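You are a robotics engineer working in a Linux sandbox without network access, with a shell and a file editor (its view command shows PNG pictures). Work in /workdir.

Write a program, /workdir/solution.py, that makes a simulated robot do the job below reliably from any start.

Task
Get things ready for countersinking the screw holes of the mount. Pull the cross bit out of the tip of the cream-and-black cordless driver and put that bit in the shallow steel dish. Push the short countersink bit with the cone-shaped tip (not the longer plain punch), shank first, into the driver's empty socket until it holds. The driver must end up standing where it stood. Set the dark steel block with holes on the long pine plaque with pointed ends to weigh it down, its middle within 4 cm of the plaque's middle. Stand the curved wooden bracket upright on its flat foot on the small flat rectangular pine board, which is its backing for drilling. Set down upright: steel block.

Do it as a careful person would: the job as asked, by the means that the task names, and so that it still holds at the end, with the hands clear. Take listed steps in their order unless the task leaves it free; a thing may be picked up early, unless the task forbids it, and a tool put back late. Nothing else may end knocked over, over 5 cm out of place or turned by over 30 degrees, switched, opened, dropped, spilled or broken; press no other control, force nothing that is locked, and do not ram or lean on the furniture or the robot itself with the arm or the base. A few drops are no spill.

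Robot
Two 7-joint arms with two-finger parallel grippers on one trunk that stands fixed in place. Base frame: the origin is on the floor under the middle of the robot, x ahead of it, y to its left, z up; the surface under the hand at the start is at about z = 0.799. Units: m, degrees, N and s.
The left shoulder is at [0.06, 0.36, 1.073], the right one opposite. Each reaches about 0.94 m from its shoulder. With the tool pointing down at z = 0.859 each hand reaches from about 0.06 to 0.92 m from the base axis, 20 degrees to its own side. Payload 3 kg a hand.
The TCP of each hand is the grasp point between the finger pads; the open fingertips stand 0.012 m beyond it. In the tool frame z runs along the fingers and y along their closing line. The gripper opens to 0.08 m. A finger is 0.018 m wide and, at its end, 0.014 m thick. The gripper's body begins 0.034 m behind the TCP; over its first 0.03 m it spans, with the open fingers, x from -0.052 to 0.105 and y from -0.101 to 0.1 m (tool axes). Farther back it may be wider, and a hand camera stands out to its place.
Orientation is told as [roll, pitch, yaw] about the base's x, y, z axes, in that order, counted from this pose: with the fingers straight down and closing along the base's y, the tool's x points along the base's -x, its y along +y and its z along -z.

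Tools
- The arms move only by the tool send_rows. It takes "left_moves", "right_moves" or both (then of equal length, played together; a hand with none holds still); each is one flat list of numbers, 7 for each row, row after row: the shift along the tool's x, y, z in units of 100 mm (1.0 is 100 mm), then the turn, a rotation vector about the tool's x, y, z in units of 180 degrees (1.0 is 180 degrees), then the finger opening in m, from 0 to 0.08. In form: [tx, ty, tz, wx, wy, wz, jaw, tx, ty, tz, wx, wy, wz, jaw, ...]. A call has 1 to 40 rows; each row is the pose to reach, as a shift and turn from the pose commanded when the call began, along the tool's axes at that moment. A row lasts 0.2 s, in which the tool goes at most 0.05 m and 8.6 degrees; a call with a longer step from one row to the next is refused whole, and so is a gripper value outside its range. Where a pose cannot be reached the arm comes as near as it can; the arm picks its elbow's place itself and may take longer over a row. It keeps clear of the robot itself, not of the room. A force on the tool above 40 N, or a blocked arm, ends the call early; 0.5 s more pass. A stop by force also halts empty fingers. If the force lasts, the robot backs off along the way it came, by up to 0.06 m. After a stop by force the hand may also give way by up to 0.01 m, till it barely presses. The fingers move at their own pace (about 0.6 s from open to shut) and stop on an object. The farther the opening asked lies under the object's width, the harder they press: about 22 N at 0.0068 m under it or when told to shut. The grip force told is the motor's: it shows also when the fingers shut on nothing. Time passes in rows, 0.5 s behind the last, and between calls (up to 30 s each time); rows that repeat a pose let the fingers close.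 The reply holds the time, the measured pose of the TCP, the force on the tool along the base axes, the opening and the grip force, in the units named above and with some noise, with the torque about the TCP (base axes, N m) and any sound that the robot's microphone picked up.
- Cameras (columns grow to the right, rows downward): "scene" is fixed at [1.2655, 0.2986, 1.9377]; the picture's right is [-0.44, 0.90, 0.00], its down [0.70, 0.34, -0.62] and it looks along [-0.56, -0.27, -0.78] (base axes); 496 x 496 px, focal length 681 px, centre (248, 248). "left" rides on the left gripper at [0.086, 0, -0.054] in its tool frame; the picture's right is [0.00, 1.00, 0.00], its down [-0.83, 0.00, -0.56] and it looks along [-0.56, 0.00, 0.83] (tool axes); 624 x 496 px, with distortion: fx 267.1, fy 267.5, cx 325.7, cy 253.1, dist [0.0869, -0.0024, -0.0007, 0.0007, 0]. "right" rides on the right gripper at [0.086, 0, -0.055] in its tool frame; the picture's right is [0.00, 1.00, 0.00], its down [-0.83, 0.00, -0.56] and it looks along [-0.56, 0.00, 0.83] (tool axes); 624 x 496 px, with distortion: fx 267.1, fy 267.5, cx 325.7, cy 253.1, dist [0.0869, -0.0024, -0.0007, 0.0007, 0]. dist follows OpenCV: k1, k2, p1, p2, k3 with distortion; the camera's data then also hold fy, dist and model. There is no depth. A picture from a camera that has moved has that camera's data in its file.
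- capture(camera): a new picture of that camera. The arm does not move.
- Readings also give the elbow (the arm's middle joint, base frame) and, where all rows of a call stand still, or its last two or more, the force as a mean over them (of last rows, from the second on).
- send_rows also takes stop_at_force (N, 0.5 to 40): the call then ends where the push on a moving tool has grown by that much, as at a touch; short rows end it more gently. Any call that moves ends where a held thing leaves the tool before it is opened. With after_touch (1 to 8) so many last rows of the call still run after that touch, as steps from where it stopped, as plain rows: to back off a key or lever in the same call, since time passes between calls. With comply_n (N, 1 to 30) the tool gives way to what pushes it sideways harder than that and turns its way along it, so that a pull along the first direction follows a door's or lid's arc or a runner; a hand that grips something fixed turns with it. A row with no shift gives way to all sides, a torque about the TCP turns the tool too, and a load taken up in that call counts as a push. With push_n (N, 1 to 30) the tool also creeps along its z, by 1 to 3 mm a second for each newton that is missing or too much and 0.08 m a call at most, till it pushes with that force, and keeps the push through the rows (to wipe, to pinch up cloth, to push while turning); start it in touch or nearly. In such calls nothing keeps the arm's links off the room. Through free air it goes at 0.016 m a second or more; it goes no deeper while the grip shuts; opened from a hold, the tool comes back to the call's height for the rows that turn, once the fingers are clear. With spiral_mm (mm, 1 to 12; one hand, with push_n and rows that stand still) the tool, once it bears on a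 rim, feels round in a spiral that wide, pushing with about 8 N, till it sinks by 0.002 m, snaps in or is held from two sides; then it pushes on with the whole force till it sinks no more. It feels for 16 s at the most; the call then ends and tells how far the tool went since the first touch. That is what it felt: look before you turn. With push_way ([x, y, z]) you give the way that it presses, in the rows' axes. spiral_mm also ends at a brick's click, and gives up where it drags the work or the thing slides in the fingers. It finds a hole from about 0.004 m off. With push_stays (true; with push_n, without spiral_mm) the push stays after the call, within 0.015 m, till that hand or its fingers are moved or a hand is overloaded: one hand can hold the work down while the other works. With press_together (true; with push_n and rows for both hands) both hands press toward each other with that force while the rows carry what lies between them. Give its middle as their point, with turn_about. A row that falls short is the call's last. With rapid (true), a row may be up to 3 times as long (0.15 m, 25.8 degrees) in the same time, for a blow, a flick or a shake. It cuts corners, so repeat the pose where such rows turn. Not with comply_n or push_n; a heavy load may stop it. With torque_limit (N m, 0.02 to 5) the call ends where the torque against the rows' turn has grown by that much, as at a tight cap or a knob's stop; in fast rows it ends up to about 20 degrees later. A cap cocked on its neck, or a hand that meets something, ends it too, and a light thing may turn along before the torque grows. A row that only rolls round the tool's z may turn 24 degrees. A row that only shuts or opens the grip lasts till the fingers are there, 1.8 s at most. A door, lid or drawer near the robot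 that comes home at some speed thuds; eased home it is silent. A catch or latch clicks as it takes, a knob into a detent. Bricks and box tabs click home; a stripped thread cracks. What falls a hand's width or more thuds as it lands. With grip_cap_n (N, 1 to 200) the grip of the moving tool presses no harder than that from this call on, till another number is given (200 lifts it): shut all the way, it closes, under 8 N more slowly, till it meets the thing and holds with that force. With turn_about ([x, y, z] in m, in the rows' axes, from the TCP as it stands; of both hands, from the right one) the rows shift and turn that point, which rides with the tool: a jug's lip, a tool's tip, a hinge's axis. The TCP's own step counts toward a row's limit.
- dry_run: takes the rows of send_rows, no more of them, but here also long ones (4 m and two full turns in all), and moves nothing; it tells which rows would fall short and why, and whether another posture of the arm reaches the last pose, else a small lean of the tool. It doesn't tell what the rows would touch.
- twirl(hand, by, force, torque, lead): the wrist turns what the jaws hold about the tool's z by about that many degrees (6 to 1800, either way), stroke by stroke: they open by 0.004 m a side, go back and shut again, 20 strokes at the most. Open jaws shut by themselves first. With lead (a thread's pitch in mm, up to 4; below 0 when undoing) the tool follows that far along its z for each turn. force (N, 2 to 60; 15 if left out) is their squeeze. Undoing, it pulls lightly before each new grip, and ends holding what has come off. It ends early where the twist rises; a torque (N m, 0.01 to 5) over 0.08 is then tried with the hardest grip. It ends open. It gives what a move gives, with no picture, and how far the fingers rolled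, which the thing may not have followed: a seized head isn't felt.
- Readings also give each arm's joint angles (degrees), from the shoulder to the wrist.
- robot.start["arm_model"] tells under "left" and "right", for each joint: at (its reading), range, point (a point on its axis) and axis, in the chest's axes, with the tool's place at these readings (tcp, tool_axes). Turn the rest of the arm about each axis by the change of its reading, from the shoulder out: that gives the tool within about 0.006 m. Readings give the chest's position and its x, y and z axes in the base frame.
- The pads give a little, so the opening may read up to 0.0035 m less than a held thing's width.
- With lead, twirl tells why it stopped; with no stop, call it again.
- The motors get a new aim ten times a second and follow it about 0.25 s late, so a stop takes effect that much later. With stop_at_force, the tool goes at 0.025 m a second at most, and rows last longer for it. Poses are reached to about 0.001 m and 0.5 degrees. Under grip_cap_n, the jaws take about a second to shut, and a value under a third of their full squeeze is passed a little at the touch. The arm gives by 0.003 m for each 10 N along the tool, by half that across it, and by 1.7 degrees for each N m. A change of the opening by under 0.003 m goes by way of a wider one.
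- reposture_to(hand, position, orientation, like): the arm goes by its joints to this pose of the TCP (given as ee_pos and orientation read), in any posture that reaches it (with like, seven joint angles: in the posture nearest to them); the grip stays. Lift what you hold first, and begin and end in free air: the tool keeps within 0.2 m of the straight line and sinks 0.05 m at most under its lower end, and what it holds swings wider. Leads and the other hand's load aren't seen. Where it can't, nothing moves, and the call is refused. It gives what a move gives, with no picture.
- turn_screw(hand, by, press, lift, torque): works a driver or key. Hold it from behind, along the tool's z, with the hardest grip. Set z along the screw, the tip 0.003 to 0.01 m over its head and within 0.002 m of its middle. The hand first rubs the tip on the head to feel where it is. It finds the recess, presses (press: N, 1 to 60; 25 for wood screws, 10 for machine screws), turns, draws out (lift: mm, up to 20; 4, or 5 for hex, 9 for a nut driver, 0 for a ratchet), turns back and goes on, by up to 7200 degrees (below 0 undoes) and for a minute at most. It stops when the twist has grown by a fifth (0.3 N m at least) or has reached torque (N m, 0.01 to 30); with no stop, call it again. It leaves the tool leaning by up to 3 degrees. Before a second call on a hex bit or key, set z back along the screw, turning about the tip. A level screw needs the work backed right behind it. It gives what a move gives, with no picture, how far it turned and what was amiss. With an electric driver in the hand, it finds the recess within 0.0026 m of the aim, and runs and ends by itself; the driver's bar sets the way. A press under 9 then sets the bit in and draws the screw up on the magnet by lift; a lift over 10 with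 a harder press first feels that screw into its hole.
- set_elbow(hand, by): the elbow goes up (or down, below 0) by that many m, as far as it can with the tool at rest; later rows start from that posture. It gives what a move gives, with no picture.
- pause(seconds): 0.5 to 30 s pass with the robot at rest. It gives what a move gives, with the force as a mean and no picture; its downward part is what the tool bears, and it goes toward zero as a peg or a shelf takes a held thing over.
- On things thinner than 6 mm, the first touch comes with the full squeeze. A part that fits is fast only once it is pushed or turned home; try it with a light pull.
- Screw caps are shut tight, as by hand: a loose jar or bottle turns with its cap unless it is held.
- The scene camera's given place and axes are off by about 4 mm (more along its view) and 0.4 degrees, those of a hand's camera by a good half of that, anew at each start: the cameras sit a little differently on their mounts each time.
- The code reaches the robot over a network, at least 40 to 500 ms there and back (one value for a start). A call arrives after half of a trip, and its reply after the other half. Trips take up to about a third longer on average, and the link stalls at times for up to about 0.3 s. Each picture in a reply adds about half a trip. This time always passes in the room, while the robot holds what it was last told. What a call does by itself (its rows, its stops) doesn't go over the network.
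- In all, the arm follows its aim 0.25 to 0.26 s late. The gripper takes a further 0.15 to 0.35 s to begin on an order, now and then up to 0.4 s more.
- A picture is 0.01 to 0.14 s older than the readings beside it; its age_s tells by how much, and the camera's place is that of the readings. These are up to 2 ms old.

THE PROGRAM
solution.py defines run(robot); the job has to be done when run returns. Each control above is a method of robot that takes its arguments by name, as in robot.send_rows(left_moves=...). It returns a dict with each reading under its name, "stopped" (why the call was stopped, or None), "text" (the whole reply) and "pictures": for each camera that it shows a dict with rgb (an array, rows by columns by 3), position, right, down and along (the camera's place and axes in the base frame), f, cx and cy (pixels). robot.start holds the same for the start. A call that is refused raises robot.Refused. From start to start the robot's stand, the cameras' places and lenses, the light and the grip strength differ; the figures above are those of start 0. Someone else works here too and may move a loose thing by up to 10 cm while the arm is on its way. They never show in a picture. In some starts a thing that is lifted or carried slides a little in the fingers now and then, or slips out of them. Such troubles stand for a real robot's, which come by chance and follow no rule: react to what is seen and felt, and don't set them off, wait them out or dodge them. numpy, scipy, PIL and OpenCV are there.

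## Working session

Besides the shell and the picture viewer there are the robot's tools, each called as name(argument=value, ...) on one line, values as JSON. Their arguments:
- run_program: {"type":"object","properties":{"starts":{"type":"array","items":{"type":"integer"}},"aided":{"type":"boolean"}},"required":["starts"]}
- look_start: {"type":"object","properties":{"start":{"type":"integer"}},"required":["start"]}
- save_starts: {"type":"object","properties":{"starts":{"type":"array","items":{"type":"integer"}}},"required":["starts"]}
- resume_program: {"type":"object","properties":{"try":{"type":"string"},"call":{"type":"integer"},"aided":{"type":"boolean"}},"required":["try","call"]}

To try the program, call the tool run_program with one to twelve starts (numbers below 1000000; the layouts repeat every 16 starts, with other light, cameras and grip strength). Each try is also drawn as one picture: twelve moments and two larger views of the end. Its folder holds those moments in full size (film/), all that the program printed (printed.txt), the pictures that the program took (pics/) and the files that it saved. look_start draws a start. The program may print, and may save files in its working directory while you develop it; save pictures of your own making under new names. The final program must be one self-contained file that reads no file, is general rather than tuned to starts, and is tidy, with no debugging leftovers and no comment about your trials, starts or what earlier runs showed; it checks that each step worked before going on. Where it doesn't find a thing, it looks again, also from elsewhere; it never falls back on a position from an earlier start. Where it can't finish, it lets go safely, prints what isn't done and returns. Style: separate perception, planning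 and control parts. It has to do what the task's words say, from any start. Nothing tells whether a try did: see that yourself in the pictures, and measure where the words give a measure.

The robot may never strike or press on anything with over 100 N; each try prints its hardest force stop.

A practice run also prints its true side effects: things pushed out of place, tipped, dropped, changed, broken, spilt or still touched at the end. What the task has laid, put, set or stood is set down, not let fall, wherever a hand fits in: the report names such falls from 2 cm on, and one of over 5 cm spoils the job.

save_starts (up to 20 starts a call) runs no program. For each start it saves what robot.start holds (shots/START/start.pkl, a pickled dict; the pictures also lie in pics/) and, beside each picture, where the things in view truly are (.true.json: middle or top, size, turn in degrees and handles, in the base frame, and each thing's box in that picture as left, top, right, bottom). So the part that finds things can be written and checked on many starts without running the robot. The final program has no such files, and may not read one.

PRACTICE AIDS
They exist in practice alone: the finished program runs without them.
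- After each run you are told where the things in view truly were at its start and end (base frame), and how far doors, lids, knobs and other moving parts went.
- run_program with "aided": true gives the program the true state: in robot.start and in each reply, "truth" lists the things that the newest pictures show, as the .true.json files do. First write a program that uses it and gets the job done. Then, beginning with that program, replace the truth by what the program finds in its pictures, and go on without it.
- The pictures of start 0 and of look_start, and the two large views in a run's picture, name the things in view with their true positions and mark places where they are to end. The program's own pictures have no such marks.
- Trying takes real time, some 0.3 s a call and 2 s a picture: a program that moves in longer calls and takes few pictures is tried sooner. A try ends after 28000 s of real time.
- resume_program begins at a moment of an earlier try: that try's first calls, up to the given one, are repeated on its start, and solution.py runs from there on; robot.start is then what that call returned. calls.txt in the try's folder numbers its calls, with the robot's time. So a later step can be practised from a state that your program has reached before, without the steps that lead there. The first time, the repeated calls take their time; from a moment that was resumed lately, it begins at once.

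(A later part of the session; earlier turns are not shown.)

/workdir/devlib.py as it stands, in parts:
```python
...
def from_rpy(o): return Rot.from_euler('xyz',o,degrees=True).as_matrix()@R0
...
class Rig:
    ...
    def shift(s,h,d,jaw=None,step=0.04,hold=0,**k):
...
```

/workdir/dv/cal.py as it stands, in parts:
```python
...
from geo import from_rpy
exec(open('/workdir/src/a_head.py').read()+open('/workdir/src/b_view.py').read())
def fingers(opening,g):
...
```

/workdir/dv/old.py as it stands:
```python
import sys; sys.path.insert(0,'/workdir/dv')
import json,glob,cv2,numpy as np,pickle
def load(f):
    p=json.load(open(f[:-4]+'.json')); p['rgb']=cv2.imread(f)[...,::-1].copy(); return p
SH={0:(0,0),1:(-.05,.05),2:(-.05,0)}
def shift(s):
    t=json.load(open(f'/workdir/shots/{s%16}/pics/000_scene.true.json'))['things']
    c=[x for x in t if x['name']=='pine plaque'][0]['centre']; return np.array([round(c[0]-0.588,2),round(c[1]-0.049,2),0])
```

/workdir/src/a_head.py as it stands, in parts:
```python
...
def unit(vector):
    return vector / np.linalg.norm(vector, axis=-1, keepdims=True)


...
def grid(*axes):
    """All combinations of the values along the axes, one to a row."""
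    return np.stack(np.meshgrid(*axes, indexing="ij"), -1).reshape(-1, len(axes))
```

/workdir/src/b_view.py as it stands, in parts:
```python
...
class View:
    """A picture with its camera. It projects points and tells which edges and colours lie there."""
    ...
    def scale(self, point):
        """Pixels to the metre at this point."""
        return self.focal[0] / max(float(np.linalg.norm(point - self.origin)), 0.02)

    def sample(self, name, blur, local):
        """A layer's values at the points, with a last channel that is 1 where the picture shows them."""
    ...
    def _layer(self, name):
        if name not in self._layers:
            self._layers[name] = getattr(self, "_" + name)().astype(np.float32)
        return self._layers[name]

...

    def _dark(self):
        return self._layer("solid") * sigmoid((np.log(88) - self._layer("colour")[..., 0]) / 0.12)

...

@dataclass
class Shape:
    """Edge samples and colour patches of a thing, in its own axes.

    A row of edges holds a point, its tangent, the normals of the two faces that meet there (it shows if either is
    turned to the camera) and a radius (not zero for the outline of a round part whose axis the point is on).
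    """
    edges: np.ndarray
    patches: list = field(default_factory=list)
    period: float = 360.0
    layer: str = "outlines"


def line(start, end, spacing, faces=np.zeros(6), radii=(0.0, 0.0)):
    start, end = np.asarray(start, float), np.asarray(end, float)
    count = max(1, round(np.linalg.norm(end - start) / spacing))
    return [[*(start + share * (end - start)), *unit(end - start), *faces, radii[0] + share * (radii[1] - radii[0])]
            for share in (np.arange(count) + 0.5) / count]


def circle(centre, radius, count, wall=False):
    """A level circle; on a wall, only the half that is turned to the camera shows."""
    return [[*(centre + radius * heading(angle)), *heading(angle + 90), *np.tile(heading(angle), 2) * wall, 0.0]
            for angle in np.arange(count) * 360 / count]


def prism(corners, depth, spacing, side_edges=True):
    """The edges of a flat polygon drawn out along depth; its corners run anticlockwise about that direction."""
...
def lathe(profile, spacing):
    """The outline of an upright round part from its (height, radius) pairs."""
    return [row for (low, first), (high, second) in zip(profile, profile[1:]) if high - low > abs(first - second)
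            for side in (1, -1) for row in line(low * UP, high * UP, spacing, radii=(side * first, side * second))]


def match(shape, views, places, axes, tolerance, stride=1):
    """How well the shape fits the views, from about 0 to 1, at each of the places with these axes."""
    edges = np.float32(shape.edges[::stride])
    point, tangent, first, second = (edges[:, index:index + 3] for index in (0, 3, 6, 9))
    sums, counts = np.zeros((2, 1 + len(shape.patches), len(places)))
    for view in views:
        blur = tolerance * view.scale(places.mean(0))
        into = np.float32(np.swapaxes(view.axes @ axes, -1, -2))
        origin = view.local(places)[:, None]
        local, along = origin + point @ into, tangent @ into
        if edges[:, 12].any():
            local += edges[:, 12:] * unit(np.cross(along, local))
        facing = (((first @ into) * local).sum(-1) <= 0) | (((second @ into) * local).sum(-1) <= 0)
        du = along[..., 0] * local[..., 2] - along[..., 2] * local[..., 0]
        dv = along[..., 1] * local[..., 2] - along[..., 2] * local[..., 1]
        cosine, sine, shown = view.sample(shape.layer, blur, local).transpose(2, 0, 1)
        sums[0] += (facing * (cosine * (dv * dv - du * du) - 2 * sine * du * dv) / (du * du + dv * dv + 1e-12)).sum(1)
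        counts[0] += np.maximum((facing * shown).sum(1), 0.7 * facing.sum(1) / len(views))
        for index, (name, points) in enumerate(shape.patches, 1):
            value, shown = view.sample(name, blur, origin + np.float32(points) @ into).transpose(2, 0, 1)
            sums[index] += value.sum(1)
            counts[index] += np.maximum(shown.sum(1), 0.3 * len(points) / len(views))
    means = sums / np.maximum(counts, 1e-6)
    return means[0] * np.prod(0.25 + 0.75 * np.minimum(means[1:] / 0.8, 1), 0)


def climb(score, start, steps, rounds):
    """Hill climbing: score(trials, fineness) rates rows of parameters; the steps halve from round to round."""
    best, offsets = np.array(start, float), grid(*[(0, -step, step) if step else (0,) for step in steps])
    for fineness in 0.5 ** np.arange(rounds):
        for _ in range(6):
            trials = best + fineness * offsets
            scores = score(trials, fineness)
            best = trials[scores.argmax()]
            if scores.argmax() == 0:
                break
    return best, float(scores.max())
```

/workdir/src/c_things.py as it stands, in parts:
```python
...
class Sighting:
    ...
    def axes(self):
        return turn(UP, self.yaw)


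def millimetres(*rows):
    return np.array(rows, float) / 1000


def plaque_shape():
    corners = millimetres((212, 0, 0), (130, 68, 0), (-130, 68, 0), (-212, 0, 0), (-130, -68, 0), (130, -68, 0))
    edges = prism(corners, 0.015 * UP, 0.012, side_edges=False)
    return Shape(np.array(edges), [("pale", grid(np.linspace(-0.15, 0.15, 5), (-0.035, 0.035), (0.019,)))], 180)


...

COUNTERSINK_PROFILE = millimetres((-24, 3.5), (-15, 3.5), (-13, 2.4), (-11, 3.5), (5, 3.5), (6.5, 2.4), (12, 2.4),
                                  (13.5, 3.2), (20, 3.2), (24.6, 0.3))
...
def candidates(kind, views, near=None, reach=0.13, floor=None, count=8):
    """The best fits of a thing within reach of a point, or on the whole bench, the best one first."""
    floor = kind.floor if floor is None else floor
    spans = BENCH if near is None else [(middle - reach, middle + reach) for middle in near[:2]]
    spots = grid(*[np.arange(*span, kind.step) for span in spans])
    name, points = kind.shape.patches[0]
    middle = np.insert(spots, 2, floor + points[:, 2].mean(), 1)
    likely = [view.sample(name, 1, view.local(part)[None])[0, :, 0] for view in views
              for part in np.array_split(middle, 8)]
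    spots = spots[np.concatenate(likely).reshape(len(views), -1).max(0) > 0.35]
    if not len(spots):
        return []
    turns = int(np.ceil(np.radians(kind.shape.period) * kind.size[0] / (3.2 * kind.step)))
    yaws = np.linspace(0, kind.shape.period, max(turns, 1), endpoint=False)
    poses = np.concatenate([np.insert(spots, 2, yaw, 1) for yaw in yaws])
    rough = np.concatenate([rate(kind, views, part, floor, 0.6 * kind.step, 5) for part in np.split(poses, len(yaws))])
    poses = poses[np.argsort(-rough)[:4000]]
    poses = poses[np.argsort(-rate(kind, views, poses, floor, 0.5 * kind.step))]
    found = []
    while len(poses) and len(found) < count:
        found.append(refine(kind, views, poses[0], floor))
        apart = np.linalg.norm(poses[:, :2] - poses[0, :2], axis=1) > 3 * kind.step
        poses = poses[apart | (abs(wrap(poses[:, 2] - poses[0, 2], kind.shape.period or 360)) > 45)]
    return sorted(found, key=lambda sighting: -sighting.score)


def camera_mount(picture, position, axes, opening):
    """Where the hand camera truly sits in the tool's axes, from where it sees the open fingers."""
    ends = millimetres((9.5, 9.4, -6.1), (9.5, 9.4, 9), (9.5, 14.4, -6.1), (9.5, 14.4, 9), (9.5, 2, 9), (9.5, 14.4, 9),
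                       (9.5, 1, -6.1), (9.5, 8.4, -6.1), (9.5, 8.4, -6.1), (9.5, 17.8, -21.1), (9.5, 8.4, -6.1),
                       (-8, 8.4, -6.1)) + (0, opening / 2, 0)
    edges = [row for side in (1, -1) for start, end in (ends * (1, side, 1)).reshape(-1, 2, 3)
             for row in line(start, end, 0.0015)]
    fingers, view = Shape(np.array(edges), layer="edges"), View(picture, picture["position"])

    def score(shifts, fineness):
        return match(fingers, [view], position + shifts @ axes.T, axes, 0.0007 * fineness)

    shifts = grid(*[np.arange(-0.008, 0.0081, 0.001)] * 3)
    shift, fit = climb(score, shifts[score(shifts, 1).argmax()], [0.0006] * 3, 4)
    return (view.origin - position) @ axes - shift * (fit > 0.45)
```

View /workdir/view/a.png

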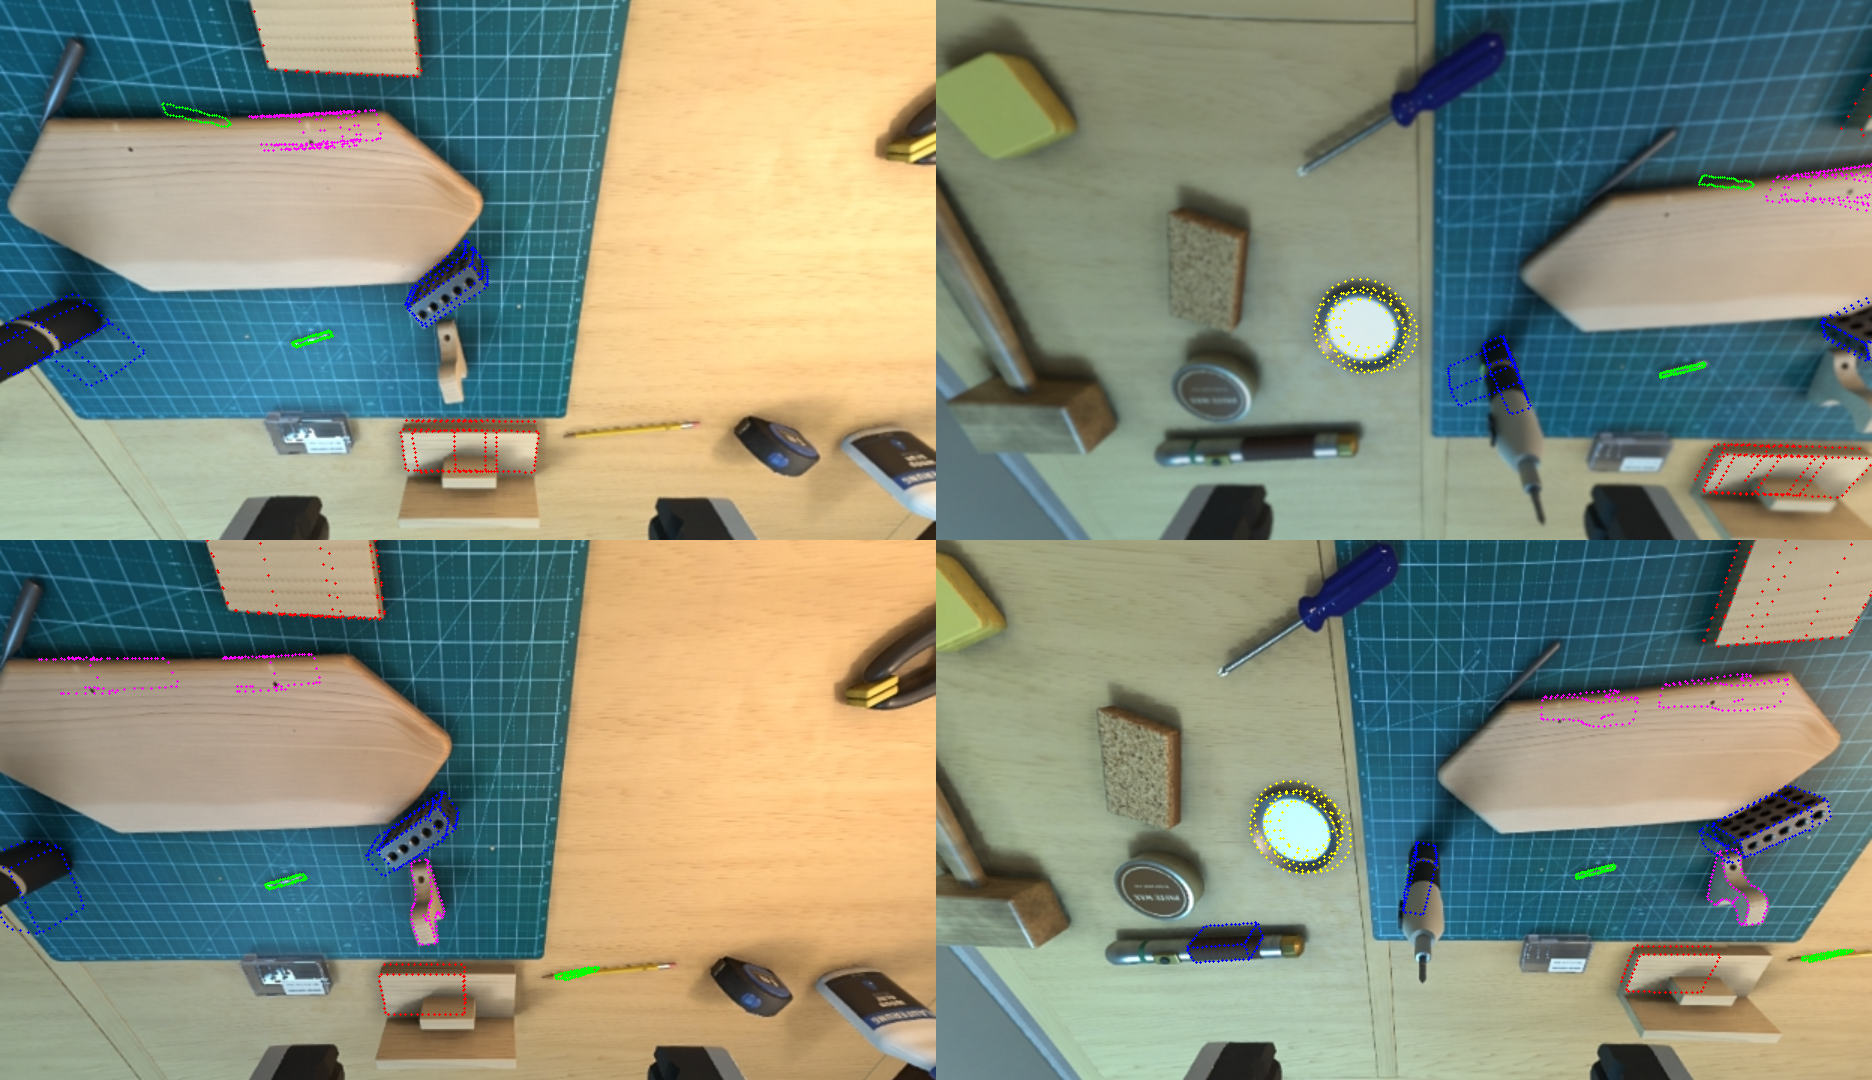

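```bash
cd /workdir && python - <<'E'
s=open('src/b_view.py').read()
i=s.index('def match('); j=s.index('def climb(')
s=s[:i]+'''def match(shape, views, places, axes, tolerance, stride=1):
    """How well the shape fits the views, from 0 to 1, at each of the places with these axes.

    Edges count side by side, so that a fit along one side alone is worth little; each patch then scales the result.
    """
    edges, sides = np.float32(shape.edges[::stride]), shape.sides[::stride]
    point, tangent, first, second = (edges[:, index:index + 3] for index in (0, 3, 6, 9))
    support, seen, expected = np.zeros((3, len(places), sides.shape[1]))
    colour, colour_seen = np.zeros((2, len(shape.patches), len(places)))
    for view in views:
        blur = tolerance * view.scale(places.mean(0))
        into = np.float32(np.swapaxes(view.axes @ axes, -1, -2))
        origin = view.local(places)[:, None]
        local, along = origin + point @ into, tangent @ into
        if edges[:, 12].any():
            local += edges[:, 12:] * unit(np.cross(along, local))
        facing = (((first @ into) * local).sum(-1) <= 0) | (((second @ into) * local).sum(-1) <= 0)
        du = along[..., 0] * local[..., 2] - along[..., 2] * local[..., 0]
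        dv = along[..., 1] * local[..., 2] - along[..., 2] * local[..., 1]
        cosine, sine, shown = view.sample(shape.layer, blur, local).transpose(2, 0, 1)
        support += facing * (cosine * (dv * dv - du * du) - 2 * sine * du * dv) / (du * du + dv * dv + 1e-12) @ sides
        seen += facing * shown @ sides
        expected = np.maximum(expected, facing @ sides)
        for index, patch in enumerate(shape.patches):
            value, shown = view.sample(patch.layer, blur, origin + np.float32(patch.points) @ into).mean(1).T
            colour[index] += value
            colour_seen[index] += shown
    by_side = np.maximum(support, 0) / np.maximum(seen, 0.7 * expected + 1e-6)
    weights = np.sqrt(expected)
    score = np.exp((weights * np.log(by_side + 0.05)).sum(1) / (weights.sum(1) + 1e-6)) - 0.05
    for patch, share in zip(shape.patches, colour / np.maximum(colour_seen, 0.3)):
        score *= 1 - patch.weight * np.maximum(1 - share / patch.enough, 0)
    return score


'''+s[j:]
s=s.replace('''@dataclass
class Shape:''','''@dataclass
class Patch:
    """Points that should show a colour layer: the share of them that is enough, and what its lack costs at most."""
    layer: str
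    points: np.ndarray
    enough: float = 0.8
    weight: float = 0.8


@dataclass
class Shape:''')
s=s.replace('''    layer: str = "outlines"

''','''    layer: str = "outlines"

    def __post_init__(self):
        self.edges = np.array(self.edges)
        x, y, _, along_x, along_y = self.edges[:, :5].T
        radius, lengthwise = self.edges[:, 12], abs(along_x) + 1e-6 >= abs(along_y)
        side = np.where(radius, 4 + (radius > 0), np.where(lengthwise, y > y.mean(), 2 + (x > x.mean())))
        self.sides = np.float32(side[:, None] == np.unique(side))

''')
s=s.replace('''    def _dark(self):''','''    def _mat(self):
        return 1 - self._layer("solid")

    def _dark(self):''')
open('src/b_view.py','w').write(s)
s=open('src/c_things.py').read()
i=s.index('def plaque_shape'); j=s.index('COUNTERSINK_PROFILE =')
s=s[:i]+'''def rectangle(length, width):
    return np.array([(1, 1, 0), (-1, 1, 0), (-1, -1, 0), (1, -1, 0)]) * (length / 2, width / 2, 0)


def mat_around(length, width):
    """Things that stand on the mat are likelier than look-alikes of wood on the wooden bench."""
    corners = rectangle(length + 0.024, width + 0.024)
    return Patch("mat", np.r_[corners, (corners + np.roll(corners, 1, 0)) / 2], enough=0.5, weight=0.35)


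def plaque_shape():
    corners = millimetres((212, 0, 0), (130, 68, 0), (-130, 68, 0), (-212, 0, 0), (-130, -68, 0), (130, -68, 0))
    face = Patch("pale", grid(np.linspace(-0.15, 0.15, 5), (-0.035, 0.035), (0.019,)))
    return Shape(prism(corners, 0.015 * UP, 0.012, side_edges=False), [face], 180)


def board_shape():
    face = Patch("pale", grid((-0.045, 0, 0.045), (-0.028, 0.028), (0.019,)))
    return Shape(prism(rectangle(0.11, 0.075), 0.019 * UP, 0.008, side_edges=False),
                 [face, mat_around(0.11, 0.075)], 180)


def block_shape():
    body = np.r_[grid(np.arange(-2, 3) * 0.0143, (0,), (0.051,)), grid((-0.03, 0, 0.03), (0,), (0.01, 0.025))]
    return Shape(prism(rectangle(0.076, 0.0254), 0.051 * UP, 0.006), [Patch("dark", body, enough=0.7)], 180)


def bracket_shape():
    profile = millimetres((-35, 0), (35, 0), (34, 19), (20, 26), (14, 37), (15, 48), (21, 57), (31, 62), (30, 71),
                          (3, 72), (-4, 66), (-7, 55), (-5, 38), (-10, 25), (-18, 17), (-33, 10))
    inside = millimetres((-26, 0, 6), (-8, 0, 12), (26, 0, 12), (4, 0, 30), (4, 0, 50), (8, 0, 66), (22, 0, 66))
    return Shape(prism(np.insert(profile, 1, 0.0094, 1), (0, -0.0188, 0), 0.006),
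                 [Patch("solid", inside), Patch("pale", inside, enough=0.5), mat_around(0.07, 0.0188)])


def dish_shape():
    floor = Patch("steel", grid((-0.018, 0.018), (-0.018, 0.018), (0.003,)))
    return Shape(circle(0.016 * UP, 0.052, 40) + circle(0.003 * UP, 0.038, 20), [floor], 0)


def driver_shape():
    body = millimetres((3, 18.8), (103, 18.5), (123, 19.8), (140, 20.5), (164, 20.5), (185, 12))
    edges = lathe(body, 0.007) + lathe(millimetres((187, 7.5), (210, 7.5)), 0.006)
    edges += circle(0.103 * UP, 0.0185, 16, wall=True) + circle(0 * UP, 0.0185, 16, wall=True)
    return Shape(edges, [Patch("dark", np.outer((0.01, 0.02, 0.06, 0.07, 0.08), UP), enough=0.6),
                         Patch("pale", np.outer((0.155, 0.165, 0.175), UP), enough=0.6)], 0)


def bit_shape(profile):
    """A bit lying on its side, its tip towards x, from its (distance from the middle, radius) pairs."""
    outline = np.insert(np.r_[profile[::-1], profile * (1, -1)], 2, 0.0032, 1)
    edges = [row for start, end in zip(outline, outline[1:]) for row in line(start, end, 0.002)]
    beyond, height = profile[-1, 0] + np.array([0.005, 0.009]), (0.0032,)
    return Shape(edges, [Patch("spot", grid(np.linspace(-0.021, 0.019, 8), (-0.001, 0.001), height)),
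                         Patch("plain", grid(np.linspace(-0.018, 0.018, 4), (-0.008, 0.008), height), enough=0.7),
                         Patch("plain", grid(beyond, (-0.002, 0, 0.002), height), enough=0.6),
                         Patch("plain", grid(-beyond, (-0.002, 0, 0.002), height), enough=0.6)], layer="edges")


'''+s[j:]
s=s.replace('''    name, points = kind.shape.patches[0]
    middle = np.insert(spots, 2, floor + points[:, 2].mean(), 1)
    likely = [view.sample(name,''','''    patch = kind.shape.patches[0]
    middle = np.insert(spots, 2, floor + patch.points[:, 2].mean(), 1)
    likely = [view.sample(patch.layer,''')
s=s.replace('Shape(np.array(edges), layer="edges"), View','Shape(edges, layer="edges"), View')
open('src/c_things.py','w').write(s)
E
python dv/t1.py 0 1 2 3 4 5 6 7 > /tmp/o1 & python dv/t1.py 8 9 10 11 12 13 14 15 > /tmp/o2; wait; cat /tmp/o1 /tmp/o2
```

```text
['pine plaque', 'pine board', 'steel block', 'wooden bracket', 'steel dish', 'cordless driver', 'countersink bit']
 0 0.83/3.0 (0.44) |0.75/3.0 (0.27) |0.51/4.8 (0.32) |0.51/6.2 (0.34) |0.61/2.8 (0.43) |0.63/2.8 (0.16) |0.52/3.6 (0.62)! [1.6, 1.1, 0.5, 5.4, 0.1, 0.2, 2.1]
 1 0.78/2.3 (0.47) |  --     (0.28)!|0.65/0.5 (0.32) |0.62/0.8 (0.34) |0.65/1.7 (0.52) |0.69/1.8 (0.17) |0.58/1.6 (0.57)  [1.5, 1.1, 0.5, 5.9, 0.1, 0.3, 1.9]
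 2 0.83/2.9 (0.49) |  --     (0.31)!|0.68/1.4 (0.30) |0.60/1.3 (0.39) |0.65/1.7 (0.47) |0.60/1.7 (0.21) |0.58/1.2 (0.64)! [1.5, 1.1, 0.4, 5.1, 0.1, 0.2, 1.6]
 3 0.81/0.6 (0.42) |0.33/0.8 (0.23) |0.55/1.3 (0.29) |0.57/1.5 (0.33) |0.61/2.4 (0.38) |0.60/1.6 (0.19) |0.57/0.8 (0.62)! [1.3, 1.0, 0.5, 4.7, 0.1, 0.1, 1.6]
 4 0.73/2.1 (0.30) |  --     (0.25)!|0.66/1.4 (0.33) |0.57/0.8 (0.27) |0.58/1.4 (0.23) |0.54/1.2 (0.15) |0.45/1.4 (0.58)! [1.3, 1.1, 0.4, 5.1, 0.1, 0.1, 1.6]
 5 0.84/2.4 (0.45) |  --     (0.30)!|0.54/2.2 (0.30) |0.52/1.1 (0.28) |0.69/4.8 (0.50) |0.69/2.5 (0.24) |0.61/2.8 (0.62)! [1.6, 1.5, 0.5, 6.2, 0.1, 0.2, 2.0]
 6 0.78/1.1 (0.39) |  --     (0.28)!|0.62/2.0 (0.32) |0.59/3.4 (0.38) |0.59/2.5 (0.46) |0.57/0.6 (0.17) |0.50/1.6 (0.61)! [1.5, 1.0, 0.4, 4.9, 0.2, 0.2, 1.7]
 7 0.66/3.5 (0.28) |  --     (0.30)!|0.65/0.2 (0.32) |0.56/0.6 (0.40) |0.62/1.3 (0.22) |0.51/1.6 (0.17) |0.49/2.3 (0.54)! [1.4, 0.9, 0.4, 5.1, 0.1, 0.1, 1.4]
['pine plaque', 'pine board', 'steel block', 'wooden bracket', 'steel dish', 'cordless driver', 'countersink bit']
 8 0.75/1.1 (0.38) |  --     (0.30)!|0.50/1.2 (0.30) |0.60/2.5 (0.52) |0.60/1.8 (0.43) |0.59/0.6 (0.15) |0.53/1.6 (0.61)! [1.5, 1.1, 0.3, 5.1, 0.1, 0.2, 1.7]
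 9 0.82/0.8 (0.36) |0.37/2.5 (0.29) |0.52/1.4 (0.29) |0.51/1.5 (0.39) |0.59/1.3 (0.45) |0.52/0.7 (0.21) |0.48/2.1 (0.56)! [1.3, 1.0, 0.4, 4.7, 0.1, 0.1, 1.7]
10 0.85/1.0 (0.51) |0.89/0.7 (0.29) |0.61/1.7 (0.31) |0.58/2.5 (0.38) |0.66/1.2 (0.45) |0.64/0.3 (0.19) |0.54/0.4 (0.54)  [1.6, 1.1, 0.5, 6.3, 0.1, 0.2, 2.6]
11 0.82/2.9 (0.50) |0.36/0.9 (0.31) |0.41/2.7 (0.25) |0.49/4.4 (0.33) |0.63/4.2 (0.46) |0.56/2.7 (0.19) |0.50/4.3 (0.65)! [1.7, 1.1, 0.5, 5.8, 0.1, 0.3, 1.9]
12 0.83/2.3 (0.46) |0.43/1.4 (0.33) |0.65/2.1 (0.30) |0.62/2.6 (0.42) |0.65/2.3 (0.49) |0.58/0.9 (0.17) |0.54/2.0 (0.54)  [1.6, 1.1, 0.4, 6.2, 0.1, 0.2, 2.8]
13 0.84/1.5 (0.50) |0.60/1.4 (0.27) |0.58/2.7 (0.31) |0.61/0.9 (0.39) |0.62/2.0 (0.49) |0.68/0.8 (0.14) |0.61/2.0 (0.59)  [1.5, 1.1, 0.5, 6.0, 0.1, 0.3, 2.1]
14 0.83/4.1 (0.52) |0.42/1.7 (0.29) |0.65/1.3 (0.32) |0.60/2.3 (0.28) |0.66/2.7 (0.51) |0.73/0.6 (0.25) |0.56/2.1 (0.64)! [1.6, 1.2, 0.3, 6.4, 0.1, 0.2, 2.1]
15 0.82/2.4 (0.45) |  --     (0.26)!|0.53/2.4 (0.31) |0.61/3.0 (0.48) |0.62/4.0 (0.49) |0.63/1.8 (0.13) |0.60/1.3 (0.63)! [1.4, 1.1, 0.4, 5.1, 0.1, 0.1, 1.6]
```

```bash
cd /workdir && python - <<'E'
import sys; sys.path.insert(0,'/workdir/dv')
from t1 import *
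np.set_printoptions(precision=3,suppress=True,linewidth=200)
for s in(0,4,11,8):
    st=pickle.load(open(f'/workdir/shots/{s}/start.pkl','rb')); V=[]
    for h in('left','right'):
        p=np.array(st[h+'_ee_pos']); R=from_rpy(st[h+'_orientation']); pic=st['pictures'][h]
        V.append(View(pic,p+R@camera_mount(pic,p,R,0.08),0.08))
    for k in (COUNTERSINK,BRACKET,DISH):
        print(s,k.name,[(*(c.place-shift(s))[:2].round(3).tolist(),round(c.yaw),round(c.score,2)) for c in candidates(k,V)[:5]])
print(COUNTERSINK.shape.sides.sum(0),BRACKET.shape.sides.sum(0))
E
```

```text
0 countersink bit [(0.846, 0.484, -90, 0.62), (0.58, -0.443, -14, 0.56), (0.559, 0.239, -135, 0.53), (0.431, 0.204, 5, 0.53), (0.832, -0.221, 85, 0.52)]
0 wooden bracket [(0.727, 0.217, 11, 0.51), (0.727, 0.217, 11, 0.51), (0.721, 0.214, 171, 0.34), (0.732, 0.213, 171, 0.32), (0.591, -0.254, 0, 0.25)]
0 steel dish [(0.667, -0.33, 0, 0.61), (0.667, -0.33, 0, 0.61), (0.656, -0.323, 0, 0.43), (0.654, -0.333, 0, 0.39), (0.658, -0.315, 0, 0.39)]
4 countersink bit [(0.583, -0.441, -14, 0.58), (0.814, -0.241, -173, 0.49), (0.811, 0.354, -180, 0.47), (0.723, 0.059, -81, 0.45), (0.86, 0.429, 109, 0.44)]
4 wooden bracket [(0.733, 0.218, 12, 0.57), (0.733, 0.218, 12, 0.57), (0.74, 0.219, -173, 0.27), (0.704, -0.247, 16, 0.21), (0.669, -0.251, 179, 0.2)]
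4 steel dish [(0.671, -0.329, 0, 0.58), (0.671, -0.329, 0, 0.58), (0.671, -0.329, 0, 0.58), (0.661, -0.321, 0, 0.45), (0.659, -0.332, 0, 0.4)]
11 countersink bit [(0.85, 0.487, -90, 0.65), (0.719, 0.061, -76, 0.5), (0.723, 0.055, 108, 0.5), (0.491, -0.057, -56, 0.48), (0.807, -0.241, -178, 0.48)]
11 wooden bracket [(0.729, 0.219, 9, 0.49), (0.729, 0.219, 9, 0.49), (0.736, 0.22, -170, 0.33), (0.715, 0.216, 172, 0.29), (0.633, -0.253, -177, 0.25)]
11 steel dish [(0.666, -0.329, 0, 0.63), (0.652, -0.322, 0, 0.46), (0.652, -0.322, 0, 0.46), (0.652, -0.322, 0, 0.46), (0.664, -0.316, 0, 0.41)]
8 countersink bit [(0.851, 0.486, -90, 0.61), (0.721, 0.058, -76, 0.53), (0.58, -0.443, -13, 0.51), (0.811, 0.355, 174, 0.49), (0.711, -0.519, 62, 0.46)]
8 wooden bracket [(0.731, 0.217, 10, 0.6), (0.731, 0.217, 10, 0.6), (0.731, 0.217, 10, 0.6), (0.736, 0.218, -167, 0.52), (0.741, 0.22, -166, 0.48)]
8 steel dish [(0.668, -0.331, 0, 0.6), (0.657, -0.323, 0, 0.43), (0.659, -0.315, 0, 0.43), (0.674, -0.32, 0, 0.37), (0.655, -0.333, 0, 0.35)]
[25. 25.  4.] [49. 49.  3.  6.]
```

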